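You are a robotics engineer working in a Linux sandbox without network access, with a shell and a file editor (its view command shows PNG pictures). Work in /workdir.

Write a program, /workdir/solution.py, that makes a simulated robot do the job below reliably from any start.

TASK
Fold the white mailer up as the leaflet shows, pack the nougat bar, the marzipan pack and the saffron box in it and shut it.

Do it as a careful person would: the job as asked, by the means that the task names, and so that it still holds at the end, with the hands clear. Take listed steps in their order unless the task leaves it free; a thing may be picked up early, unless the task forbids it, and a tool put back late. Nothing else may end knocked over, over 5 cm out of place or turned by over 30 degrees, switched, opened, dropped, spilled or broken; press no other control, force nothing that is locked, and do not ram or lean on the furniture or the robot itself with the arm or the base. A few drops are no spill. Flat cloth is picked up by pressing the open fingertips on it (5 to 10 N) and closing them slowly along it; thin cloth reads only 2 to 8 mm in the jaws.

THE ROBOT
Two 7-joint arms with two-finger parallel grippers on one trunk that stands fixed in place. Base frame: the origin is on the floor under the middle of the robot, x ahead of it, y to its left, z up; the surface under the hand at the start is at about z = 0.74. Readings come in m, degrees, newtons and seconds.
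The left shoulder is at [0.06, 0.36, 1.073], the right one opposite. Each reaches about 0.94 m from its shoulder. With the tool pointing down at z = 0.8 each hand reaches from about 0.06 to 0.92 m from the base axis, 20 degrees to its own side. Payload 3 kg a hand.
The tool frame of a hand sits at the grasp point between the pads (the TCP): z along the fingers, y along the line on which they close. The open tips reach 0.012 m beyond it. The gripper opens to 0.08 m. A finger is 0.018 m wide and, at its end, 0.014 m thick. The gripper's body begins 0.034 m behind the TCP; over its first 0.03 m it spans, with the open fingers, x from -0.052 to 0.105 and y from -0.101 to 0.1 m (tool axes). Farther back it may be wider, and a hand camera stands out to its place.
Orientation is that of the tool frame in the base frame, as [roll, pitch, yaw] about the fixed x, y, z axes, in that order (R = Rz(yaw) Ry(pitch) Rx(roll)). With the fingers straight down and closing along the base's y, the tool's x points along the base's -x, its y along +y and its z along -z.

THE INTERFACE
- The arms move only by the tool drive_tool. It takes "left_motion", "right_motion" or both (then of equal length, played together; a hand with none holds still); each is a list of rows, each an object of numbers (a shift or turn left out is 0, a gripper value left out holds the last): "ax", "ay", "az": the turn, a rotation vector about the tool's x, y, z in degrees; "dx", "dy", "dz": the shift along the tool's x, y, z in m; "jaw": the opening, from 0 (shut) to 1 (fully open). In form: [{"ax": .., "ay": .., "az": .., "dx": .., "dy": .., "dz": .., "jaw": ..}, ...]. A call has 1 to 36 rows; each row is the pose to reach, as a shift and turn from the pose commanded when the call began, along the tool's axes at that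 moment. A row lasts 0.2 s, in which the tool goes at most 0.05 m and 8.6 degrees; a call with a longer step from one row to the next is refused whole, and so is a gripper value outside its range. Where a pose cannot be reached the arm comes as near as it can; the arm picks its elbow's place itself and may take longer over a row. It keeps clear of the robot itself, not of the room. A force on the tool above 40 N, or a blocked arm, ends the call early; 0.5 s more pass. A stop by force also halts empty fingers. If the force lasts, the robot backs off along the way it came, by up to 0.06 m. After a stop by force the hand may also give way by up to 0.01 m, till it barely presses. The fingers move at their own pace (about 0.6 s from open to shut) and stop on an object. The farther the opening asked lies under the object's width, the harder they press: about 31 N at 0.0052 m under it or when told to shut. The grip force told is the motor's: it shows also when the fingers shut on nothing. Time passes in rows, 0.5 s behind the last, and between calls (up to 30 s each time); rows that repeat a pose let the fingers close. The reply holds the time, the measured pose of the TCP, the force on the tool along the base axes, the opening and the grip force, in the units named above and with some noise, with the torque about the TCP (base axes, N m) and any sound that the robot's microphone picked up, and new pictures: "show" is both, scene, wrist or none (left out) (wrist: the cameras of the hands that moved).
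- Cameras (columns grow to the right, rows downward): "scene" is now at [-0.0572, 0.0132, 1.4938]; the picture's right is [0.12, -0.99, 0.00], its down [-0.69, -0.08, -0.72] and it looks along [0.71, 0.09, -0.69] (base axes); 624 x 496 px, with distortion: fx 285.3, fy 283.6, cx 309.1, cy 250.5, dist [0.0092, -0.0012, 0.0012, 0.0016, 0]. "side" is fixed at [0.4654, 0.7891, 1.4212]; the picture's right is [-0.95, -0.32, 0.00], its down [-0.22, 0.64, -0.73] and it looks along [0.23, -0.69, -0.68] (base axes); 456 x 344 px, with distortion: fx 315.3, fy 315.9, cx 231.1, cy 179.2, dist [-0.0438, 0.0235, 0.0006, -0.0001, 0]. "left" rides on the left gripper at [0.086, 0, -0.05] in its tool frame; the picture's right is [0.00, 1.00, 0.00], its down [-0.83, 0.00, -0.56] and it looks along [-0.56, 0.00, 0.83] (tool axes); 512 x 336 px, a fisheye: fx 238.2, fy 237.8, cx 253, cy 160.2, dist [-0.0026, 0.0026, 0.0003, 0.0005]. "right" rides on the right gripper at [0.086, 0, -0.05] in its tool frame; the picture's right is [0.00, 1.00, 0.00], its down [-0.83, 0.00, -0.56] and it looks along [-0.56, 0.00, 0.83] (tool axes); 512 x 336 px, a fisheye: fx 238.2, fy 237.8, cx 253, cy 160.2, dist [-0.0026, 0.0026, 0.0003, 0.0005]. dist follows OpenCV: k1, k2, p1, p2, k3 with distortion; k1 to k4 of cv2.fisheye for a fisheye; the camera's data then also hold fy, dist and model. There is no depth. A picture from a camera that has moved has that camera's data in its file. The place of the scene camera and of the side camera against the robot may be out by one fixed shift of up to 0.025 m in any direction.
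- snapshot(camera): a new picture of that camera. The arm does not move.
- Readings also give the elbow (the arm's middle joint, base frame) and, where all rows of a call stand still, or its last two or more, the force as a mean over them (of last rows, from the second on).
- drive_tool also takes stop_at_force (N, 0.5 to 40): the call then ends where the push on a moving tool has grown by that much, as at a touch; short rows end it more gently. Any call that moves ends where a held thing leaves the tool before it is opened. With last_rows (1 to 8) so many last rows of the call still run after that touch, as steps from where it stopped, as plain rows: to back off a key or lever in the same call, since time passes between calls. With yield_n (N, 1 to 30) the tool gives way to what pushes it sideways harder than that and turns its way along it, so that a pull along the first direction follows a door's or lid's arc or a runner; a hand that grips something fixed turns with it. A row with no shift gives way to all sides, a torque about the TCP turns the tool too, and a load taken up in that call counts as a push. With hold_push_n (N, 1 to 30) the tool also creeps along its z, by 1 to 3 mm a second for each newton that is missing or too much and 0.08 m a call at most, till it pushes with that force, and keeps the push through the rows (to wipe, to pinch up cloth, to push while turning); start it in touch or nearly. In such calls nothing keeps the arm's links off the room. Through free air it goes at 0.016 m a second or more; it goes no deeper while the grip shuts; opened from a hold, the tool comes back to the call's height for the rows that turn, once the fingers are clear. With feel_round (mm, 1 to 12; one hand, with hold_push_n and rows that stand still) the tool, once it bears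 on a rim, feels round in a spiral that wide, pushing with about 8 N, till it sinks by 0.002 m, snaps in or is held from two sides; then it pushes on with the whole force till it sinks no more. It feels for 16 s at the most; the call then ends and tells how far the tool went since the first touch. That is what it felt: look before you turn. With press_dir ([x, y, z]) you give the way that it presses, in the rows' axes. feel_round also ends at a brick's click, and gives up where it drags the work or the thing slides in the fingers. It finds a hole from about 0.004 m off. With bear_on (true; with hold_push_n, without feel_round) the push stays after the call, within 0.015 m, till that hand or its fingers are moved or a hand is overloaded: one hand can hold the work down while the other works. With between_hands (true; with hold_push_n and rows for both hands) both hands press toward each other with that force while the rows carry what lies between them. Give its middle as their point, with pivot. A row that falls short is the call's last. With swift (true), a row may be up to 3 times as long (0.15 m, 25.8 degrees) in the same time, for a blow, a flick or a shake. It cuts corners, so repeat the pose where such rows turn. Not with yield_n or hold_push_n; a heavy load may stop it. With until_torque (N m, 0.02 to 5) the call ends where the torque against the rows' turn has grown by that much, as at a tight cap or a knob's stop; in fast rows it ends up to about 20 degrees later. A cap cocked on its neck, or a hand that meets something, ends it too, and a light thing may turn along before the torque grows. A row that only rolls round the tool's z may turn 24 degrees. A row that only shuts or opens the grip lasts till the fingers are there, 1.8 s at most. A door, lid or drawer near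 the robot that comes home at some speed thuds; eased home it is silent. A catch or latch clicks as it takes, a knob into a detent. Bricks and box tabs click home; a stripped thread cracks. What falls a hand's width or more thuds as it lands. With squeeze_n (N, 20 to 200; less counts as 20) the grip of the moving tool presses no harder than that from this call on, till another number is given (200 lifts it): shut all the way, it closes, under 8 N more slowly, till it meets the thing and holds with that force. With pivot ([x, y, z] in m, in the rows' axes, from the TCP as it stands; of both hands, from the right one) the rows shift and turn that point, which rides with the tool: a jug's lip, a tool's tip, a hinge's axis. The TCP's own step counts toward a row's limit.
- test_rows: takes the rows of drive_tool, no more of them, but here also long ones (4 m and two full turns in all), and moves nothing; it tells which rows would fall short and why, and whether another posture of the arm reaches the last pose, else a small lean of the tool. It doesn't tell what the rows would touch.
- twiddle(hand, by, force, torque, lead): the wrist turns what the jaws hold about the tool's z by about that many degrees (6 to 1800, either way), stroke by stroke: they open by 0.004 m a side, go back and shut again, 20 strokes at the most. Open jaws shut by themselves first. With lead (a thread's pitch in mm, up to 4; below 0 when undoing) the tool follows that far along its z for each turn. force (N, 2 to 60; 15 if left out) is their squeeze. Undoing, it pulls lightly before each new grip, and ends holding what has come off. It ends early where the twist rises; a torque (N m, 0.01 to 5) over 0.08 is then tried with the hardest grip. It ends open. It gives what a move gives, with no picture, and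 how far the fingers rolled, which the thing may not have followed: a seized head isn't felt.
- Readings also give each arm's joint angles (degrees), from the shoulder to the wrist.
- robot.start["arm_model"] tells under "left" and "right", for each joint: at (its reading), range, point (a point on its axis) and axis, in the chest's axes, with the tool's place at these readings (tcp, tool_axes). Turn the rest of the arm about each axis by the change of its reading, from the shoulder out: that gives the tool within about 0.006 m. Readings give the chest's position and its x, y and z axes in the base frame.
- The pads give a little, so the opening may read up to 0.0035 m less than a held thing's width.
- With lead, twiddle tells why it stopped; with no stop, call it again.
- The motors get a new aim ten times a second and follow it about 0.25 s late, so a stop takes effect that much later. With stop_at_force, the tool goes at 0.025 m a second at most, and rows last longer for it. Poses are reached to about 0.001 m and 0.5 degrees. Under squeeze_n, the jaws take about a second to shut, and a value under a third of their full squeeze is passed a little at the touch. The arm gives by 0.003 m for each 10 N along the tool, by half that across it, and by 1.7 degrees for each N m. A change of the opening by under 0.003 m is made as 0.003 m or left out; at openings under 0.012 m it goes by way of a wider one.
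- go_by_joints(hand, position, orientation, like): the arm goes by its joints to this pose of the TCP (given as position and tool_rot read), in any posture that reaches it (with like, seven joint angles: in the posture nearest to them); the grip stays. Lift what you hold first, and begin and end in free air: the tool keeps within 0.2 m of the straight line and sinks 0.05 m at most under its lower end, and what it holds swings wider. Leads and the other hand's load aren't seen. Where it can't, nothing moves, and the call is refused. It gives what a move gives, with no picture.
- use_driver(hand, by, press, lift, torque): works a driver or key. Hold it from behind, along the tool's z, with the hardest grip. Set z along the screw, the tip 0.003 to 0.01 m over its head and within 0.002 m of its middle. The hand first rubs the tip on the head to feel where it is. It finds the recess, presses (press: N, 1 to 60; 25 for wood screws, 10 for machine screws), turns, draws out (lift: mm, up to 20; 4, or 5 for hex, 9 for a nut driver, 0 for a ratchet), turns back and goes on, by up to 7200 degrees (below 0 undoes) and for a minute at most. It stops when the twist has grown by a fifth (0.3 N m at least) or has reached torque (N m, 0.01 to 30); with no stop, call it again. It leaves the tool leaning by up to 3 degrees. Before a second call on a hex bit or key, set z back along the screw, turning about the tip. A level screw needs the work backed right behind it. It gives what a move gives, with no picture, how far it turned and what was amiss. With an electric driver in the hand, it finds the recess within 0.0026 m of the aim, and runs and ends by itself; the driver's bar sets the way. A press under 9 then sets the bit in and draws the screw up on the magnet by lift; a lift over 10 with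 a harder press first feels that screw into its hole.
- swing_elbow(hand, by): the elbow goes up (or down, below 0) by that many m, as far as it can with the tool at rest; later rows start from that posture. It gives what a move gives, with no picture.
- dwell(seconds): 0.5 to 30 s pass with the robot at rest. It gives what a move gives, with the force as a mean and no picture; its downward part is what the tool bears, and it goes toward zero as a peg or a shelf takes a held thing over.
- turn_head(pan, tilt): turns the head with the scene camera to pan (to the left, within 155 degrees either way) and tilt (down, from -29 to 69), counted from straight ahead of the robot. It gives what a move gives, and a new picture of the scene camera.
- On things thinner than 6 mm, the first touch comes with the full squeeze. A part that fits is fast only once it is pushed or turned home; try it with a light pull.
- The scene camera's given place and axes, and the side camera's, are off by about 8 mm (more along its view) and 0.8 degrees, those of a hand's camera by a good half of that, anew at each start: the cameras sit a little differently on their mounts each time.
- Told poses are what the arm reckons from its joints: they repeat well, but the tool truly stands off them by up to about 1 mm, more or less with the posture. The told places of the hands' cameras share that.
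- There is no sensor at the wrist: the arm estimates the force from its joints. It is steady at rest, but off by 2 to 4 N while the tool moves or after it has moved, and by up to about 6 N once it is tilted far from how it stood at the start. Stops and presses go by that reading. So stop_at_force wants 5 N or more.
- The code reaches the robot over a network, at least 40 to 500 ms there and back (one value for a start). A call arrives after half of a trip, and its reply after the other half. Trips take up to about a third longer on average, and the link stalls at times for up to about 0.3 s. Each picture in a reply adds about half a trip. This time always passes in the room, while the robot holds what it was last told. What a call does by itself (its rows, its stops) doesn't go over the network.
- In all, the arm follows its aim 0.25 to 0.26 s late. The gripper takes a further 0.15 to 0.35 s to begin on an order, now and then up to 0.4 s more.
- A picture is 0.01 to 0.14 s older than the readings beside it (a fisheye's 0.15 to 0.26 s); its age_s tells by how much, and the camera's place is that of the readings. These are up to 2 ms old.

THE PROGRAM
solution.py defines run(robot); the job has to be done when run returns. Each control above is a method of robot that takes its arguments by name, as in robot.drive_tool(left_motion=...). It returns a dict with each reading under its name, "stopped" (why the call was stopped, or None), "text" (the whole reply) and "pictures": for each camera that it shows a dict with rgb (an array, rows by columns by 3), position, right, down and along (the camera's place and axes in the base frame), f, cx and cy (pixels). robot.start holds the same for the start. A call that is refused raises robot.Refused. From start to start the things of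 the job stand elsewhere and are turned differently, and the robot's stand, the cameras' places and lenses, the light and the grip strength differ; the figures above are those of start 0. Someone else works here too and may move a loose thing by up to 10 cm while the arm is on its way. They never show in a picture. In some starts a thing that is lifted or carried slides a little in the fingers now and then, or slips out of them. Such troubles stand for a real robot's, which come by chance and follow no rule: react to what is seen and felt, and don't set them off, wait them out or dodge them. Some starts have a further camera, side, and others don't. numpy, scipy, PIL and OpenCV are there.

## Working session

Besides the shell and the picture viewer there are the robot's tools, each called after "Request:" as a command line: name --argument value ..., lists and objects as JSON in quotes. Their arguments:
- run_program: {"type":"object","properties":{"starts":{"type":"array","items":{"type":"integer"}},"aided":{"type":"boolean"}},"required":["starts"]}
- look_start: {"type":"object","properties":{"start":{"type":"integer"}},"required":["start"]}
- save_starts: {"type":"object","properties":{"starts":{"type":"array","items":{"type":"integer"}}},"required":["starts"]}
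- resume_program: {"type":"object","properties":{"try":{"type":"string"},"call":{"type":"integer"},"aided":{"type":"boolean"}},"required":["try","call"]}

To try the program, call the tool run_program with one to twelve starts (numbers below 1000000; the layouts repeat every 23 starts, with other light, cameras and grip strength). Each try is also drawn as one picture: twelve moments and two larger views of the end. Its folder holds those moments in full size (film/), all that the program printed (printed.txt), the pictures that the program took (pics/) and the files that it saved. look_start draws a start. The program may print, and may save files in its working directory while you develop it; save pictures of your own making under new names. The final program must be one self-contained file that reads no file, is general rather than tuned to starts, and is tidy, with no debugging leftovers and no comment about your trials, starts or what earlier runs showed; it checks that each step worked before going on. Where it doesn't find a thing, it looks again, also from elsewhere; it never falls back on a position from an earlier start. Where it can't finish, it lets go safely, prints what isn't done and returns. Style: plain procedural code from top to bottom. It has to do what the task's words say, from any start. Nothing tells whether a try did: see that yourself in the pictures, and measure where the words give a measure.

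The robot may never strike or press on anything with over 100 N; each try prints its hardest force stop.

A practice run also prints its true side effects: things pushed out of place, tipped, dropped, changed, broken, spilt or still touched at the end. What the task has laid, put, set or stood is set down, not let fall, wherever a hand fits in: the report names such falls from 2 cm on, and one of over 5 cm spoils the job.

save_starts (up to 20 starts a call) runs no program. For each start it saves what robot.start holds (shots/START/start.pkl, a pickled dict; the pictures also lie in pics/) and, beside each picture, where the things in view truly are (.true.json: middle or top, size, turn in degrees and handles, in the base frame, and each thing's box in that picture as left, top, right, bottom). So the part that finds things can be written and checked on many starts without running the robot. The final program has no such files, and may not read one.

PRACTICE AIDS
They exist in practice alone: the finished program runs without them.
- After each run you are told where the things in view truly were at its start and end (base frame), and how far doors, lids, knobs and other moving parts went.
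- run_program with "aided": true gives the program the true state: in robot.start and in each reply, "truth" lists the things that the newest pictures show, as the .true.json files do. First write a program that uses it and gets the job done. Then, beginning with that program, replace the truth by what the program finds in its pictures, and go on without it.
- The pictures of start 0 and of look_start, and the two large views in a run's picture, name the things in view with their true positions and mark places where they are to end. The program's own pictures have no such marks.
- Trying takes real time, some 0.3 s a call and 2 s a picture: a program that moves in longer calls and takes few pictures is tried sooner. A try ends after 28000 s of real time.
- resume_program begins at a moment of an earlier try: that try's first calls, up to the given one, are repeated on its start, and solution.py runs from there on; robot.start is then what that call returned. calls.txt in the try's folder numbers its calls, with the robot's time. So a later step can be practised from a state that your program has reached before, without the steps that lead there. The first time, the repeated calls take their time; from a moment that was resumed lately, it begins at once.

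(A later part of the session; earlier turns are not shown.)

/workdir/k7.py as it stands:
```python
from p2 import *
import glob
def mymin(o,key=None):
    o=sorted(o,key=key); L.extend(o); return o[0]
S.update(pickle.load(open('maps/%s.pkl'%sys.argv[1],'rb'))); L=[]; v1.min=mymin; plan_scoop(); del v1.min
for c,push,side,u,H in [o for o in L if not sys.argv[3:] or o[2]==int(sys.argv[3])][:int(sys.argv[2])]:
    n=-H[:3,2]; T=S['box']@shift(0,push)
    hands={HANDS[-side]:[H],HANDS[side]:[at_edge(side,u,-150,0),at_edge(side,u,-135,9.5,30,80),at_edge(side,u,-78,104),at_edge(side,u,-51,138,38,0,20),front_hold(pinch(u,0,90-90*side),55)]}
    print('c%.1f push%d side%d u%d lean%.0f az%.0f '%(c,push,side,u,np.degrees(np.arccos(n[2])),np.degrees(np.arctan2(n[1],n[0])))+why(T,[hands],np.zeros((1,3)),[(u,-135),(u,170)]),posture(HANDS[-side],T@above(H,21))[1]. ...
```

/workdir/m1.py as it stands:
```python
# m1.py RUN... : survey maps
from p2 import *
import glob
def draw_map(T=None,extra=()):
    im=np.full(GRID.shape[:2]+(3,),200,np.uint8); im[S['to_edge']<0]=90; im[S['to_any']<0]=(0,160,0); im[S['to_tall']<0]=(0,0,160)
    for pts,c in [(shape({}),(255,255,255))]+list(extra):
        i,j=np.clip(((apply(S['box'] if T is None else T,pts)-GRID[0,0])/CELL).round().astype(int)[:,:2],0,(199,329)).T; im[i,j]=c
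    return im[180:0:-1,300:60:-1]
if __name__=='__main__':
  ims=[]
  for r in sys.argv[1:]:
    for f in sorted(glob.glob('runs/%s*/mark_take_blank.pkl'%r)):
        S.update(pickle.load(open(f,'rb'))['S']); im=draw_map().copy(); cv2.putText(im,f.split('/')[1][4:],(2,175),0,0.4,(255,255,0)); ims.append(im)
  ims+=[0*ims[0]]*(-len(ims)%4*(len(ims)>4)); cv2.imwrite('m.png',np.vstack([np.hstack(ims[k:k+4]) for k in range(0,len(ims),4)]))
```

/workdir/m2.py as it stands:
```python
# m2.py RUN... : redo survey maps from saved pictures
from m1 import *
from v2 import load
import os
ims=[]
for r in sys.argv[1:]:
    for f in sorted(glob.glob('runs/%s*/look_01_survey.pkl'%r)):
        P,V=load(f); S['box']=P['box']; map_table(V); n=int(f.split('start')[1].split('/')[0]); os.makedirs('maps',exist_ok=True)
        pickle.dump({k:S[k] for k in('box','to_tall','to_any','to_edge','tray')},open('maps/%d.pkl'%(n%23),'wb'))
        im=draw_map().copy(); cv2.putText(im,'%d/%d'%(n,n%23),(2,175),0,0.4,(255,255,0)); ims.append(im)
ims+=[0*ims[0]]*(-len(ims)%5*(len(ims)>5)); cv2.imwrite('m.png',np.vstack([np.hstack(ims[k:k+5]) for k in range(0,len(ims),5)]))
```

Request:
run_program --starts '[11,12,17,6,37]' --aided true

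```text
start 11: the program ran to its end; ended at 358 s after 176 calls; force stops 0; side effects: parcel front is still touched; picture: runs/098_start11/film.png
truly, at the start (base frame, m): white mailer middle [0.582, -0.038, 0.741], turned 39.0 degrees; nougat bar middle [0.558, -0.394, 0.754], turned 138.0 degrees; white mailer inside top [0.58, -0.035, 0.743], turned 39.0 degrees; marzipan pack middle [0.615, -0.331, 0.755], turned 138.0 degrees; saffron box middle [0.673, -0.269, 0.754], turned 138.0 degrees; white mailer right back ear middle [0.62, 0.106, 0.741], turned to 0.0 degrees (shut 90.0, open 0.0); white mailer right lid wing middle [0.558, 0.171, 0.741], turned to 0.0 degrees (shut 90.0, open 0.0); white mailer back wall middle [0.526, 0.032, 0.741], turned to -0.0 degrees (shut 90.0, open 0.0); white mailer lid middle [0.47, 0.101, 0.741], turned to -0.0 degrees (shut 90.0, open 0.0); white mailer right outer wall middle [0.685, 0.045, 0.741], turned to -0.0 degrees (shut 90.0, open 0.0); white mailer left inner wall middle [0.422, -0.167, 0.741], turned to 0.0 degrees (shut 90.0, open 0.0); white mailer right wall top middle [0.714, 0.068, 0.741], turned to 0.0 degrees (shut 90.0, open 0.0); white mailer right inner wall middle [0.742, 0.09, 0.741], turned to 0.0 degrees (shut 90.0, open 0.0); goods tray middle [0.615, -0.331, 0.746], turned 138.0 degrees; white mailer left wall top middle [0.451, -0.144, 0.741], turned to 0.0 degrees (shut 90.0, open 0.0); white mailer tuck flap middle [0.417, 0.167, 0.741], turned to -0.0 degrees (shut 90.0, open 0.0)
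truly, at the end (base frame, m): white mailer middle [0.58, 0.152, 0.742], turned 100.0 degrees; nougat bar middle [0.558, -0.394, 0.754], turned 138.0 degrees; white mailer inside top [0.576, 0.151, 0.743], turned 100.0 degrees; marzipan pack middle [0.615, -0.331, 0.755], turned 138.0 degrees; saffron box middle [0.673, -0.269, 0.754], turned 138.0 degrees; white mailer right outer wall middle [0.563, 0.249, 0.776], turned to 89.6 degrees (shut 90.0, open 0.0); white mailer right inner wall middle [0.564, 0.242, 0.776], turned to 94.1 degrees (shut 90.0, open 0.0); white mailer right wall top middle [0.564, 0.246, 0.809], turned to 85.3 degrees (shut 90.0, open 0.0); white mailer right front ear middle [0.595, 0.251, 0.774], turned to 89.5 degrees (shut 90.0, open 0.0); white mailer right back ear middle [0.532, 0.24, 0.774], turned to 89.5 degrees (shut 90.0, open 0.0); white mailer left front ear middle [0.628, 0.064, 0.774], turned to 89.5 degrees (shut 90.0, open 0.0); white mailer left wall top middle [0.597, 0.058, 0.809], turned to 89.1 degrees (shut 90.0, open 0.0); white mailer left inner wall middle [0.596, 0.062, 0.776], turned to 90.3 degrees (shut 90.0, open 0.0); white mailer left outer wall middle [0.597, 0.055, 0.776], turned to 89.6 degrees (shut 90.0, open 0.0); white mailer front wall middle [0.637, 0.162, 0.775], turned to 88.6 degrees (shut 90.0, open 0.0); white mailer left back ear middle [0.566, 0.053, 0.774], turned to 89.5 degrees (shut 90.0, open 0.0)
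truly, parts that move: white mailer right back ear turns from 90 (shut) to 0 (open) degrees: 0 at the start, 0 to 172 on the way, 89.5 at the end; white mailer right lid wing turns from 90 (shut) to 0 (open) degrees: 0 at the start, 0 to 0.1 on the way, 0.1 at the end; white mailer back wall turns from 90 (shut) to 0 (open) degrees: -0 at the start, -0 to 91.7 on the way, 89.3 at the end; white mailer lid turns from 90 (shut) to 0 (open) degrees: -0 at the start, -89.2 to 15.1 on the way, -56 at the end; white mailer right outer wall turns from 90 (shut) to 0 (open) degrees: -0 at the start, -0 to 90.3 on the way, 89.6 at the end; white mailer left inner wall turns from 90 (shut) to 0 (open) degrees: 0 at the start, -1.7 to 107 on the way, 90.3 at the end; white mailer right wall top turns from 90 (shut) to 0 (open) degrees: 0 at the start, 0 to 98.2 on the way, 85.3 at the end; white mailer right inner wall turns from 90 (shut) to 0 (open) degrees: 0 at the start, 0 to 100 on the way, 94.1 at the end

start 12: the program ran to its end; ended at 627 s after 289 calls; force stops 0; side effects: none; picture: runs/098_start12/film.png
truly, at the start (base frame, m): white mailer middle [0.618, 0.204, 0.741], turned -2.0 degrees; nougat bar middle [0.508, -0.145, 0.754], turned 110.0 degrees; white mailer inside top [0.618, 0.208, 0.743], turned -2.0 degrees; marzipan pack middle [0.588, -0.116, 0.755], turned 110.0 degrees; saffron box middle [0.668, -0.086, 0.754], turned 110.0 degrees; white mailer back wall middle [0.621, 0.294, 0.741], turned to -0.0 degrees (shut 90.0, open 0.0); white mailer left back ear middle [0.501, 0.296, 0.741], turned to 0.0 degrees (shut 90.0, open 0.0); white mailer left lid wing middle [0.511, 0.386, 0.741], turned to 0.0 degrees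 (shut 90.0, open 0.0); white mailer lid middle [0.623, 0.383, 0.741], turned to -0.0 degrees (shut 90.0, open 0.0); white mailer left outer wall middle [0.486, 0.208, 0.741], turned to -0.0 degrees (shut 90.0, open 0.0); white mailer tuck flap middle [0.626, 0.467, 0.741], turned to -0.0 degrees (shut 90.0, open 0.0); white mailer left wall top middle [0.449, 0.209, 0.741], turned to 0.0 degrees (shut 90.0, open 0.0); white mailer right back ear middle [0.741, 0.289, 0.741], turned to 0.0 degrees (shut 90.0, open 0.0); white mailer right lid wing middle [0.735, 0.379, 0.741], turned to 0.0 degrees (shut 90.0, open 0.0); white mailer left inner wall middle [0.413, 0.21, 0.741], turned to 0.0 degrees (shut 90.0, open 0.0); white mailer front wall middle [0.616, 0.114, 0.741], turned to 0.0 degrees (shut 90.0, open 0.0)
truly, at the end (base frame, m): white mailer middle [0.584, 0.141, 0.741], turned -91.0 degrees; nougat bar middle [0.59, 0.138, 0.769], turned 89.0 degrees; white mailer inside top [0.588, 0.141, 0.743], turned -91.0 degrees; marzipan pack middle [0.584, 0.175, 0.752], turned -1.0 degrees; saffron box middle [0.588, 0.103, 0.751], turned -1.0 degrees; white mailer left wall top middle [0.586, 0.236, 0.809], turned to 90.4 degrees (shut 90.0, open 0.0); white mailer lid middle [0.585, 0.141, 0.806], turned to 91.3 degrees (shut 90.0, open 0.0); white mailer left lid wing middle [0.587, 0.228, 0.781], turned to 89.1 degrees (shut 90.0, open 0.0); white mailer left inner wall middle [0.586, 0.232, 0.775], turned to 89.0 degrees (shut 90.0, open 0.0); white mailer left outer wall middle [0.586, 0.24, 0.775], turned to 89.6 degrees (shut 90.0, open 0.0); white mailer left front ear middle [0.554, 0.237, 0.774], turned to 89.5 degrees (shut 90.0, open 0.0); white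 mailer left back ear middle [0.617, 0.236, 0.773], turned to 89.5 degrees (shut 90.0, open 0.0); white mailer front wall middle [0.527, 0.142, 0.775], turned to 89.3 degrees (shut 90.0, open 0.0); white mailer tuck flap middle [0.53, 0.142, 0.774], turned to 88.3 degrees (shut 90.0, open 0.0); white mailer back wall middle [0.64, 0.14, 0.775], turned to 91.1 degrees (shut 90.0, open 0.0); white mailer right wall top middle [0.583, 0.046, 0.808], turned to 90.7 degrees (shut 90.0, open 0.0)
truly, parts that move: white mailer back wall turns from 90 (shut) to 0 (open) degrees: -0 at the start, -0 to 91.5 on the way, 91.1 at the end; white mailer left back ear turns from 90 (shut) to 0 (open) degrees: 0 at the start, 0 to 120.9 on the way, 89.5 at the end; white mailer left lid wing turns from 90 (shut) to 0 (open) degrees: 0 at the start, -1.3 to 89.1 on the way, 89.1 at the end; white mailer lid turns from 90 (shut) to 0 (open) degrees: -0 at the start, -90.1 to 91.3 on the way, 91.3 at the end; white mailer left outer wall turns from 90 (shut) to 0 (open) degrees: -0 at the start, -0 to 90.4 on the way, 89.6 at the end; white mailer tuck flap turns from 90 (shut) to 0 (open) degrees: -0 at the start, -0 to 153 on the way, 88.3 at the end; white mailer left wall top turns from 90 (shut) to 0 (open) degrees: 0 at the start, 0 to 97.8 on the way, 90.4 at the end; white mailer right back ear turns from 90 (shut) to 0 (open) degrees: 0 at the start, 0 to 172 on the way, 89.5 at the end

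start 17: the program ran to its end; ended at 38 s after 21 calls; force stops 0; side effects: parcel front is still touched; parcel lid is still touched; picture: runs/098_start17/film.png
truly, at the start (base frame, m): white mailer middle [0.501, 0.309, 0.741], turned -67.0 degrees; nougat bar middle [0.732, -0.16, 0.754], turned -103.0 degrees; white mailer inside top [0.505, 0.311, 0.743], turned -67.0 degrees; marzipan pack middle [0.649, -0.14, 0.755], turned -103.0 degrees; saffron box middle [0.566, -0.121, 0.754], turned -103.0 degrees; white mailer back wall middle [0.585, 0.344, 0.741], turned to -0.0 degrees (shut 90.0, open 0.0); white mailer right outer wall middle [0.552, 0.187, 0.741], turned to -0.0 degrees (shut 90.0, open 0.0); white mailer right back ear middle [0.63, 0.232, 0.741], turned to 0.0 degrees (shut 90.0, open 0.0); goods tray middle [0.649, -0.14, 0.746], turned -103.0 degrees; white mailer front wall middle [0.419, 0.274, 0.741], turned to 0.0 degrees (shut 90.0, open 0.0); white mailer right wall top middle [0.567, 0.153, 0.741], turned to 0.0 degrees (shut 90.0, open 0.0); white mailer right front ear middle [0.466, 0.164, 0.741], turned to -0.0 degrees (shut 90.0, open 0.0); white mailer lid middle [0.666, 0.378, 0.741], turned to -0.0 degrees (shut 90.0, open 0.0); white mailer right lid wing middle [0.709, 0.275, 0.741], turned to 0.0 degrees (shut 90.0, open 0.0); white mailer left back ear middle [0.537, 0.454, 0.741], turned to 0.0 degrees (shut 90.0, open 0.0); white mailer right inner wall middle [0.581, 0.12, 0.741], turned to 0.0 degrees (shut 90.0, open 0.0)
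truly, at the end (base frame, m): white mailer middle [0.511, 0.313, 0.768], turned -68.0 degrees; nougat bar middle [0.732, -0.16, 0.754], turned -103.0 degrees; white mailer inside top [0.515, 0.315, 0.768], turned -68.0 degrees; marzipan pack middle [0.649, -0.14, 0.755], turned -103.0 degrees; saffron box middle [0.566, -0.121, 0.754], turned -103.0 degrees; white mailer lid middle [0.673, 0.379, 0.741], turned to 5.7 degrees (shut 90.0, open 0.0); white mailer front wall middle [0.436, 0.283, 0.806], turned to 11.2 degrees (shut 90.0, open 0.0); white mailer left lid wing middle [0.63, 0.483, 0.742], turned to 0.2 degrees (shut 90.0, open 0.0); white mailer left front ear middle [0.392, 0.394, 0.806], turned to 0.0 degrees (shut 90.0, open 0.0); white mailer back wall middle [0.591, 0.346, 0.745], turned to 15.2 degrees (shut 90.0, open 0.0); white mailer tuck flap middle [0.751, 0.411, 0.742], turned to 0.0 degrees (shut 90.0, open 0.0); white mailer left back ear middle [0.544, 0.456, 0.745], turned to 0.0 degrees (shut 90.0, open 0.0); white mailer left outer wall middle [0.461, 0.435, 0.768], turned to -0.0 degrees (shut 90.0, open 0.0); white mailer right lid wing middle [0.715, 0.276, 0.742], turned to 0.0 degrees (shut 90.0, open 0.0); white mailer left wall top middle [0.447, 0.47, 0.768], turned to -0.0 degrees (shut 90.0, open 0.0); white mailer right front ear middle [0.483, 0.172, 0.806], turned to 0.0 degrees (shut 90.0, open 0.0)
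truly, parts that move: white mailer back wall turns from 90 (shut) to 0 (open) degrees: -0 at the start, -0 to 15.2 on the way, 15.2 at the end; white mailer right outer wall turns from 90 (shut) to 0 (open) degrees: -0 at the start, -0 to -0 on the way, -0 at the end; white mailer right back ear turns from 90 (shut) to 0 (open) degrees: 0 at the start, 0 to 0 on the way, 0 at the end; white mailer front wall turns from 90 (shut) to 0 (open) degrees: 0 at the start, 0 to 11.2 on the way, 11.2 at the end; white mailer right wall top turns from 90 (shut) to 0 (open) degrees: 0 at the start, 0 to 0 on the way, 0 at the end; white mailer right front ear turns from 90 (shut) to 0 (open) degrees: -0 at the start, -0 to -0 on the way, 0 at the end; white mailer lid turns from 90 (shut) to 0 (open) degrees: -0 at the start, -0 to 5.7 on the way, 5.7 at the end; white mailer right lid wing turns from 90 (shut) to 0 (open) degrees: 0 at the start, 0 to 0 on the way, 0 at the end

start 6: the program ran to its end; ended at 38 s after 21 calls; force stops 0; side effects: parcel front is still touched; parcel lid is still touched; picture: runs/098_start6/film.png
truly, at the start (base frame, m): white mailer middle [0.555, 0.249, 0.741], turned -98.0 degrees; nougat bar middle [0.699, -0.276, 0.754], turned -156.0 degrees; white mailer inside top [0.559, 0.249, 0.743], turned -98.0 degrees; marzipan pack middle [0.664, -0.198, 0.755], turned -156.0 degrees; saffron box middle [0.629, -0.12, 0.754], turned -156.0 degrees; goods tray middle [0.664, -0.198, 0.746], turned -156.0 degrees; white mailer front wall middle [0.466, 0.261, 0.741], turned to 0.0 degrees (shut 90.0, open 0.0); white mailer left front ear middle [0.483, 0.38, 0.741], turned to -0.0 degrees (shut 90.0,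 open 0.0); white mailer left outer wall middle [0.572, 0.38, 0.741], turned to -0.0 degrees (shut 90.0, open 0.0); white mailer back wall middle [0.644, 0.237, 0.741], turned to -0.0 degrees (shut 90.0, open 0.0); white mailer left wall top middle [0.577, 0.416, 0.741], turned to 0.0 degrees (shut 90.0, open 0.0); white mailer right front ear middle [0.451, 0.142, 0.741], turned to -0.0 degrees (shut 90.0, open 0.0); white mailer left back ear middle [0.659, 0.356, 0.741], turned to 0.0 degrees (shut 90.0, open 0.0); white mailer right outer wall middle [0.538, 0.118, 0.741], turned to -0.0 degrees (shut 90.0, open 0.0); white mailer left inner wall middle [0.582, 0.452, 0.741], turned to 0.0 degrees (shut 90.0, open 0.0); white mailer right back ear middle [0.627, 0.118, 0.741], turned to 0.0 degrees (shut 90.0, open 0.0)
truly, at the end (base frame, m): white mailer middle [0.562, 0.248, 0.765], turned -97.0 degrees; nougat bar middle [0.699, -0.276, 0.754], turned -156.0 degrees; white mailer inside top [0.567, 0.248, 0.765], turned -97.0 degrees; marzipan pack middle [0.664, -0.198, 0.755], turned -156.0 degrees; saffron box middle [0.629, -0.12, 0.754], turned -156.0 degrees; white mailer lid middle [0.737, 0.226, 0.741], turned to 6.0 degrees (shut 90.0, open 0.0); white mailer right front ear middle [0.464, 0.14, 0.795], turned to 0.0 degrees (shut 90.0, open 0.0); white mailer front wall middle [0.479, 0.259, 0.795], turned to 6.5 degrees (shut 90.0, open 0.0); white mailer right lid wing middle [0.722, 0.115, 0.742], turned to 0.1 degrees (shut 90.0, open 0.0); white mailer back wall middle [0.649, 0.237, 0.745], turned to 11.2 degrees (shut 90.0, open 0.0); white mailer tuck flap middle [0.821, 0.215, 0.742], turned to 0.0 degrees (shut 90.0, open 0.0); white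 mailer right outer wall middle [0.546, 0.117, 0.765], turned to -0.0 degrees (shut 90.0, open 0.0); white mailer right back ear middle [0.632, 0.118, 0.745], turned to 0.0 degrees (shut 90.0, open 0.0); white mailer right wall top middle [0.541, 0.081, 0.765], turned to -0.0 degrees (shut 90.0, open 0.0); white mailer left lid wing middle [0.751, 0.337, 0.742], turned to 0.0 degrees (shut 90.0, open 0.0); white mailer right inner wall middle [0.536, 0.045, 0.765], turned to -0.0 degrees (shut 90.0, open 0.0)
truly, parts that move: white mailer front wall turns from 90 (shut) to 0 (open) degrees: 0 at the start, 0 to 6.5 on the way, 6.5 at the end; white mailer left front ear turns from 90 (shut) to 0 (open) degrees: -0 at the start, -0 to -0 on the way, -0 at the end; white mailer left outer wall turns from 90 (shut) to 0 (open) degrees: -0 at the start, -0 to -0 on the way, -0 at the end; white mailer back wall turns from 90 (shut) to 0 (open) degrees: -0 at the start, -0 to 11.2 on the way, 11.2 at the end; white mailer left wall top turns from 90 (shut) to 0 (open) degrees: 0 at the start, 0 to 0 on the way, 0 at the end; white mailer right front ear turns from 90 (shut) to 0 (open) degrees: -0 at the start, -0 to -0 on the way, 0 at the end; white mailer left back ear turns from 90 (shut) to 0 (open) degrees: 0 at the start, 0 to 0 on the way, 0 at the end; white mailer right outer wall turns from 90 (shut) to 0 (open) degrees: -0 at the start, -0 to -0 on the way, -0 at the end

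start 37: the program ran to its end; ended at 103 s after 53 calls; force stops 1, the hardest at 40 N; side effects: parcel front is still touched; parcel lid is still touched; picture: runs/098_start37/film.png
truly, at the start (base frame, m): white mailer middle [0.574, 0.238, 0.741], turned 25.0 degrees; nougat bar middle [0.481, -0.03, 0.754], turned -10.0 degrees; white mailer inside top [0.573, 0.242, 0.743], turned 25.0 degrees; marzipan pack middle [0.466, -0.114, 0.755], turned -10.0 degrees; saffron box middle [0.452, -0.198, 0.754], turned -10.0 degrees; white mailer back wall middle [0.536, 0.32, 0.741], turned to -0.0 degrees (shut 90.0, open 0.0); white mailer left back ear middle [0.428, 0.268, 0.741], turned to 0.0 degrees (shut 90.0, open 0.0); white mailer left outer wall middle [0.455, 0.183, 0.741], turned to -0.0 degrees (shut 90.0, open 0.0); goods tray middle [0.466, -0.114, 0.746], turned -10.0 degrees; white mailer front wall middle [0.612, 0.157, 0.741], turned to 0.0 degrees (shut 90.0, open 0.0); white mailer lid middle [0.499, 0.4, 0.741], turned to -0.0 degrees (shut 90.0, open 0.0); white mailer right back ear middle [0.646, 0.369, 0.741], turned to 0.0 degrees (shut 90.0, open 0.0); white mailer left wall top middle [0.421, 0.167, 0.741], turned to 0.0 degrees (shut 90.0, open 0.0); white mailer right outer wall middle [0.694, 0.294, 0.741], turned to -0.0 degrees (shut 90.0, open 0.0); white mailer left front ear middle [0.503, 0.107, 0.741], turned to -0.0 degrees (shut 90.0, open 0.0); white mailer left lid wing middle [0.398, 0.353, 0.741], turned to 0.0 degrees (shut 90.0, open 0.0)
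truly, at the end (base frame, m): white mailer middle [0.519, 0.211, 0.741], turned -31.0 degrees; nougat bar middle [0.481, -0.03, 0.754], turned -10.0 degrees; white mailer inside top [0.521, 0.215, 0.743], turned -31.0 degrees; marzipan pack middle [0.466, -0.114, 0.755], turned -10.0 degrees; saffron box middle [0.452, -0.198, 0.754], turned -10.0 degrees; white mailer lid middle [0.61, 0.365, 0.741], turned to -0.0 degrees (shut 90.0, open 0.0); white mailer front wall middle [0.504, 0.186, 0.761], turned to 145.1 degrees (shut 90.0, open 0.0); white mailer tuck flap middle [0.654, 0.438, 0.742], turned to 1.2 degrees (shut 90.0, open 0.0); white mailer right lid wing middle [0.707, 0.308, 0.742], turned to 0.2 degrees (shut 90.0, open 0.0); white mailer right front ear middle [0.602, 0.12, 0.768], turned to -24.5 degrees (shut 90.0, open 0.0); white mailer back wall middle [0.565, 0.289, 0.741], turned to 0.0 degrees (shut 90.0, open 0.0); white mailer right outer wall middle [0.633, 0.144, 0.742], turned to 0.5 degrees (shut 90.0, open 0.0); white mailer right back ear middle [0.668, 0.226, 0.742], turned to 0.1 degrees (shut 90.0, open 0.0); white mailer right wall top middle [0.665, 0.125, 0.742], turned to -0.0 degrees (shut 90.0, open 0.0); white mailer left lid wing middle [0.514, 0.422, 0.742], turned to 0.2 degrees (shut 90.0, open 0.0); white mailer left front ear middle [0.4, 0.24, 0.768], turned to -24.5 degrees (shut 90.0, open 0.0)
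truly, parts that move: white mailer back wall turns from 90 (shut) to 0 (open) degrees: -0 at the start, -0 to 31.6 on the way, 0 at the end; white mailer left back ear turns from 90 (shut) to 0 (open) degrees: 0 at the start, 0 to 0 on the way, 0 at the end; white mailer left outer wall turns from 90 (shut) to 0 (open) degrees: -0 at the start, -0 to 0.3 on the way, 0 at the end; white mailer front wall turns from 90 (shut) to 0 (open) degrees: 0 at the start, 0 to 149 on the way, 145.1 at the end; white mailer lid turns from 90 (shut) to 0 (open) degrees: -0 at the start, -0.1 to 15.8 on the way, -0 at the end; white mailer right back ear turns from 90 (shut) to 0 (open) degrees: 0 at the start, 0 to 0.1 on the way, 0.1 at the end; white mailer left wall top turns from 90 (shut) to 0 (open) degrees: 0 at the start, 0 to 0 on the way, -0 at the end; white mailer right outer wall turns from 90 (shut) to 0 (open) degrees: -0 at the start, -0 to 0.6 on the way, 0.5 at the end
```

```bash
cd /workdir; ./lq 098
```

```text
== 098_start11
9 survey [582 -38] 39 err [0.7 0.3] 0.0 [ 3.4  3.4 -0.5 -0.2  0.2 -0.2] [ 2.  -1.9  8.4  0.2  0.3  0.1]
9 plan 0 1 70 [-0.6  0.   0.8]
29 slide [570  80] -20
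72 slide [620  90] -75
88 slide [565  18] -15
97 take_flap ok 140/158 was [ 0 -1] -0 err [ 5.4 -1.7] 0.2   FW=90 L=-36
128 slide [580 150] 100
137 slide [580 150] 100
173 TROUBLE in close_right_side the tabs of the right wall did not click in
176 end l[96 -5 29] F[-1  0  1] w24 r[-66 -58  45] F[-1 -1  1] w3 box [-1  0  0] [0 0 0] | FW=89 rT=85 rI=94
== 098_start12
9 survey [618 204] -2 err [-0.8  0. ] -0.0 [ 5.2 -2.1  5.9  0.1  0.1 -0.1] [ 0.1  2.7 -2.1 -0.2  0.1 -0.1]
9 plan 0 1 -70 [-0.   0.3  1. ]
29 slide [582 128] -20
72 slide [608 258] -75
88 slide [565 102] -5
105 close_left_side ok 106/115 was [1 0] 0 err [1.9 4.7] -0.4 tilt [1 1] est 0  L=-27 lO=22
130 slide [616 186] 100
139 slide [616 186] 100
171 slide [582 136] -90
221 good nougat bar 0.76 [ 508 -145  754] (array([ 0.9, -6.2]), 1)
286 END
289 end l[-90 -13 215] F[ 0 -1 -2] w0 r[471 -57 279] F[ 1 -1 -2] w40 box [-1  0  0] [0 0 0] | FW=89 L=91 TF=88 lW=89 mar[-34  -1  12] saf[38  5 11] nou[ 3  6 29]
== 098_start17
9 survey [502 309] -67 err [-0.5  0.8] -0.1 [-2.5  3.2 -4.4  0.4 -0.1  0. ] [-0.9 -1.2 -0.4  0.2  0.2  0.2]
9 plan 0 1 -40 [-0.2  0.5  0.8]
18 TROUBLE in take_blank right hand out of reach, approached as far as the arm can: row 31 (row 31: the arm would meet the other arm; short by 0.004 m and 0.0 degrees)
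21 end l[-40 174   8] F[-1  3 17] w0 r[-41 -69  85] F[  0 -12   1] w62 box [ 2  9 27] [-21   0   0] | FW=11 BW=15 L=6
== 098_start37
9 survey [574 238] 25 err [-0.5  0.2] 0.0 [ 5.5  6.1  2.6 -0.1  0.1  0.2] [ 4.4 -2.1 -3.3 -0.1 -0.3 -0. ]
9 plan 0 1 -40 [0.  0.6 0.8]
30 slide [498 188] -30
50 TROUBLE in fold_front stopped in row 19 (left hand): the force on the tool passed its limit at 40 N (the readings are from after the stop); the commanded pose is now the measured one
53 end l[ 30 198   6] F[-2 -1  1] w2 r[42 14 33] F[ 2 -3  5] w34 box [3 7 0] [0 0 0] | FW=145 lFE=-25 rFE=-25
== 098_start6
9 survey [555 249] -98 err [-0.4  0.6] -0.0 [-1.2 -1.9  8.   0.   0.2 -0.3] [-4.3  3.6  1.6 -0.7 -0.3  0.4]
9 plan 0 1 70 [-0.4  0.4  0.8]
18 TROUBLE in take_blank right hand out of reach, approached as far as the arm can: row 27 (row 27: the arm would meet the other arm; short by 0.006 m and 0.0 degrees)
21 end l[ 40 173   8] F[ 2  3 15] w0 r[ 70 -77  70] F[  1 -11  -1] w61 box [ 0  7 24] [-17   0   0] | FW=6 BW=11 L=6
```

```bash
cd /workdir; tail -5 runs/098_start17/moves.txt | cut -c1-170; tail -3 runs/098_start6/moves.txt | cut -c1-170; echo; tail -15 runs/098_start37/moves.txt | cut -c1-170; echo; tail -22 runs/098_start11/moves.txt | cut -c1-70,105-200; python3 m2.py 098; python3 k7.py 17 4; python3 k7.py 6 4
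```

```text
14 scoop/take_blank l[-39 170  41] F[-1  1  0] w0 r[ -40 -103   12] F[ 0  0 -1] w60 [  6  49 -22  89  36  79  16] [ 58  59   9  75 -13  45 -41] 
15 scoop/take_blank l[-40 169  13] F[-2  1  0] w0 r[-40 -91   3] F[-1 -3  2] w60 [  6  53 -22  88  37  78  15] [ 57  62   9  70 -13  47 -42] 
16 bear_on/scoop l[-40 171   8] F[-4 -5 16] w0 r[-40 -91   3] F[-2 -1  2] w60 [  6  54 -22  87  37  78  15] [ 57  62   9  70 -13  46 -42] 
17 scoop/take_blank l[-40 171   8] F[-3 -1 15] w0 r[-40 -89   2] F[  2 -11  10] w61 [  6  54 -22  87  37  78  15] [ 57  63   9  68 -13  48 -43] 
18 scoop/take_blank l[-40 174   8] F[-1  3 17] w0 r[-41 -69  85] F[  0 -12   1] w62 [  6  54 -22  87  38  77  15] [ 56  58  10  65 -12  56 -45] 
16 bear_on/scoop l[ 41 171   8] F[ 1 -3 16] w0 r[ 70 -92   3] F[ 0 -2  2] w60 [ 16  66 -14  60  39  82  34] [ 50  49   5  94 -11  36 -20] 
17 scoop/take_blank l[ 41 171   8] F[ 1 -2 15] w0 r[ 69 -90   3] F[ 3 -9  7] w61 [ 16  67 -14  60  39  82  34] [ 49  49   6  94 -11  36 -21] 
18 scoop/take_blank l[ 40 173   8] F[ 2  3 15] w0 r[ 70 -77  70] F[  1 -11  -1] w61 [ 16  67 -14  60  39  82  34] [ 48  42   7  95 -10  42 -22] 

31 slide/slide l[121 385 279] F[0 2 0] w0 r[-159  -14   42] F[-1 -2  2] w3 [ -2   1 -29 124   1  55 -32] [ 52  39   3 106  -3  34 -94] 
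32 grip/let_go l[-206  401  279] F[-2  1  0] w0 r[-40 -57  41] F[ 1 -1  0] w30 [ -2   1 -29 124   1  55 -32] [ 52  39   3 106  -3  35 -94] 
33 back_off/let_go l[-206  401  279] F[-1  1 -1] w0 r[-40 -58 132] F[1 0 0] w30 [ -2   1 -29 124   1  55 -32] [ 52  29   2 107  -2  44 -95] 
34 swing/fold_front l[ 30 194 154] F[-2  0  0] w0 r[ 60 -91 129] F[1 0 1] w46 [   7   20  -10  116   23   56 -138] [  43   27    1  111   -1   42 -105] 
38 fold_front/play l[ 30 196  41] F[0 0 1] w0 r[  60 -106  129] F[ 1 -1  0] w46 [   5   35   -8  111   27   47 -144] [  43   27    1  111   -1   42 -105] 
39 fold_front/play l[ 30 196  12] F[-1  0  1] w0 r[  60 -106  129] F[ 0 -1  0] w46 [   4   39   -7  110   28   45 -145] [  43   27    1  111   -1   42 -105] 
40 bear_on/fold_front l[ 30 196   6] F[-9 -5 25] w0 r[  60 -106  129] F[1 0 0] w46 [   4   40   -7  110   28   44 -145] [  43   27    1  111   -1   42 -105] 
41 fold_front/play l[ 30 196   6] F[-9 -5 25] w0 r[ 40 -93  62] F[ 0 -2  1] w46 [   4   40   -7  110   28   44 -145] [  46   36    1  108   -1   36 -102] 
42 fold_front/play l[ 30 196   6] F[-8 -5 24] w0 r[39  7 58] F[ 0 -7  3] w35 [   4   40   -7  110   28   44 -145] [  47   52    2   79   -1   50 -100] 
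43 fold_front/play l[ 31 202   6] F[-4  5 24] w0 r[41 14 30] F[  2 -20  13] w37 [   4   40   -7  110   28   43 -146] [ 47  57   2  74  -2  51 -99] 
44 fold_front/play l[ 31 202   6] F[-5  4 25] w0 r[ 40 -55  96] F[ 0 -2 -2] w34 [   4   40   -7  110   28   43 -146] [  46   37    1   99   -1   44 -101] 
45 fold_front/play l[ 31 202   6] F[-4  4 25] w0 r[ 60 -90 130] F[ 0 -1  0] w34 [   4   40   -7  110   28   43 -146] [  44   30    2  107   -1   44 -104] 
48 fold_front/play l[ 30 195   6] F[-4  4 23] w0 r[ 40 -57  62] F[1 0 2] w34 [   4   40   -7  110   28   43 -145] [  47   42    1   97    0   41 -102] 
49 fold_front/play l[ 30 195   6] F[-4  4 24] w0 r[40  8 56] F[ 1 -4  1] w35 [   4   40   -7  110   28   43 -145] [  48   53    1   76   -1   50 -100] 
50 fold_front/play l[ 30 198   6] F[-2 -1  1] w2 r[42 14 33] F[ 2 -3  5] w34 [   4   40   -7  110   28   43 -145] [  48   58    1   70   -2   53 -100] stopped in row 19 (

152 close_right_side/play l[235  -5  30] F[0 2 0] w0 r[-65 -58  45] F[ -76   48 -137] [ 24  54  14  82  16  40 -80] 
153 raise_side/close_right_side l[108  -5 119] F[0 3 1] w0 r[-65 -58    132  -70   53 -120] [ 24  54  14  82  16  40 -80] 
154 roll_in/close_right_side l[139  -5 110] F[-1  2  0] w50 r[-65 -58 9  134  -71   53 -123] [ 24  54  14  82  16  40 -81] 
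155 roll_in/close_right_side l[77 -5 63] F[0 2 1] w50 r[-65 -58  45] F77   49 -115] [ 24  54  14  82  16  40 -80] 
156 roll_in/close_right_side l[88 -6 30] F[-1  2  2] w50 r[-65 -58  45125  -79   57 -109] [ 24  54  14  82  16  40 -80] 
157 roll_in/close_right_side l[92 -5 29] F[-3  2  0] w31 r[-64 -58  45  -79   57 -110] [ 24  54  14  82  16  39 -80] 
158 roll_in/close_right_side l[94 -5 31] F[-3  1  2] w14 r[-64 -58  45  -79   56 -110] [ 24  54  14  82  16  39 -80] 
159 roll_in/close_right_side l[95 -5 30] F[-4  1  4] w10 r[-65 -58  45125  -79   57 -110] [ 24  54  14  82  16  39 -80]  heard: click, click
160 roll_in/close_right_side l[95 -6 25] F[-1  3 23] w10 r[-65 -58  45125  -80   57 -110] [ 24  54  14  82  16  39 -80] 
161 roll_in/close_right_side l[96 -5 29] F[-2  0  1] w24 r[-65 -58  45126  -80   57 -110] [ 24  54  14  82  16  40 -80] 
162 roll_in/close_right_side l[95 -5 29] F[-5  0  1] w10 r[-65 -58  45126  -80   57 -110] [ 24  54  14  82  16  39 -80] 
163 roll_in/close_right_side l[94 -5 29] F[ 1  8 33] w10 r[-65 -58  45125  -80   57 -110] [ 24  54  14  82  16  39 -80] 
164 roll_in/close_right_side l[96 -5 29] F[-2  0  0] w24 r[-66 -58  45126  -79   57 -110] [ 24  54  14  82  16  40 -80] 
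165 roll_in/close_right_side l[95 -5 29] F[-5  0  0] w9 r[-65 -58  45]25  -79   57 -110] [ 24  54  14  82  16  40 -80] 
166 roll_in/close_right_side l[94 -5 29] F[ 2  8 32] w9 r[-65 -58  45]25  -80   57 -110] [ 24  54  14  82  16  39 -80] 
167 roll_in/close_right_side l[96 -5 29] F[-2  0  0] w24 r[-66 -58  45125  -79   57 -110] [ 24  54  14  82  16  39 -80] 
168 roll_in/close_right_side l[95 -5 29] F[-3  0  1] w10 r[-65 -58  45  -79   57 -110] [ 24  54  14  82  16  39 -80] 
169 roll_in/close_right_side l[95 -5 29] F[ 2  8 33] w10 r[-65 -58  45125  -80   57 -110] [ 24  54  14  82  16  39 -80] 
170 roll_in/close_right_side l[96 -5 29] F[-1  0  0] w24 r[-66 -58  45125  -79   57 -110] [ 24  54  14  82  16  39 -80] 
171 roll_in/close_right_side l[95 -5 29] F[-4 -1  0] w10 r[-65 -58  45125  -80   57 -110] [ 24  54  14  82  16  39 -80] 
172 roll_in/close_right_side l[95 -5 29] F[ 2  8 33] w10 r[-65 -58  45125  -80   57 -110] [ 24  54  14  82  16  39 -80] 
173 roll_in/close_right_side l[96 -5 29] F[-1  0  1] w24 r[-66 -58  45125  -79   57 -110] [ 24  54  14  82  16  39 -80] 
c0.6 push0 side1 u-40 lean35 az115 gap0:172 616.0
c0.6 push0 side1 u-40 lean35 az140 tall30 gap0:171 577.0
c0.7 push0 side1 u40 lean35 az115  634.0
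c0.7 push0 side1 u40 lean35 az140  592.0
c16.3 push0 side1 u70 lean35 az140 tall-5 gap0:136 685.0
c24.0 push0 side-1 u70 lean35 az-0 r0.0:13.9(sp711 tw42 be38 ro105 x615 f654) l0.4:8.7(sp386 tw152 be18 ro75 x412 f682) 706.0
c26.2 push0 side-1 u40 lean35 az-0 r0.0:13.9(sp711 tw42 be38 ro105 x615 f654) l0.1:11.0(sp381 tw157 be13 ro76 x417 f709) 706.0
c34.4 push0 side1 u70 lean35 az180 gap0:129 611.0
```

```bash
cd /workdir; cat ik.py | head -50
```

```text
import pickle,numpy as np
from scipy.spatial.transform import Rotation as Rot
from scipy.optimize import least_squares
ST=pickle.load(open('/workdir/shots/2/start.pkl','rb')); M=ST['arm_model']; C=np.array([0,0,1.073])
def rod(a,t):
    K=np.array([[0,-a[2],a[1]],[a[2],0,-a[0]],[-a[1],a[0],0]]); return np.eye(3)+np.sin(t)*K+(1-np.cos(t))*K@K
def fk(h,q,pts=False):
    m=M[h]; R=np.eye(3); t=np.zeros(3); P=[];A=[]
    for i in range(7):
        p=np.array(m['point'][i]); a=np.array(m['axis'][i]); a=a/np.linalg.norm(a)
        P.append(R@p+t+C); A.append(R@a)
        r=rod(a,np.radians(q[i]-m['at'][i])); t=t+R@(p-r@p); R=R@r
    out=R@np.array(m['tcp'])+t+C, R@np.array(m['tool_axes']).T
    return out+(np.array(P),np.array(A)) if pts else out
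def ik(h,pose,q0,n=60):
    lo,hi=np.array(M[h]['range']).T; q=np.array(q0,float); mid=(lo+hi)/2; half=(hi-lo)/2
    for it in range(n):
        p,R,P,A=fk(h,q,True)
        e=np.r_[pose[0]-p,0.2*Rot.from_matrix(pose[1]@R.T).as_rotvec()]
        J=np.vstack([np.cross(A,p-P).T,0.2*A.T])
        x=(q-mid)/half; g=-0.5*x**9; g[2]-=0.1*x[2]
        Ji=J.T@np.linalg.inv(J@J.T+1e-4*np.eye(6))
        d=Ji@e+((np.eye(7)-Ji@J)@g if it<n-8 else 0)
        d*=min(1,0.3/np.abs(d).max()); q=np.clip(q+np.degrees(d),lo,hi)
    return q,np.linalg.norm(e)*1000
def chain(h,poses,q0=None,show=True):
    from base import lerp,nsteps
    q=np.array(q0 if q0 is not None else M[h]['at'],float); a=fk(h,q); worst=0
    for b in poses:
        n=nsteps(a,b,0.08,15)
        for i in range(n): q,e=ik(h,lerp(a,b,(i+1)/n),q,20 if i<n-1 else 40)
        a=b; worst=max(worst,e)
        if show: print(h,np.round(q).astype(int),'err %.1f'%e,'elbow',np.round(fk(h,q,True)[2][3],2),'wrist',np.round(fk(h,q,True)[2][4],2))
    return q,worst
```

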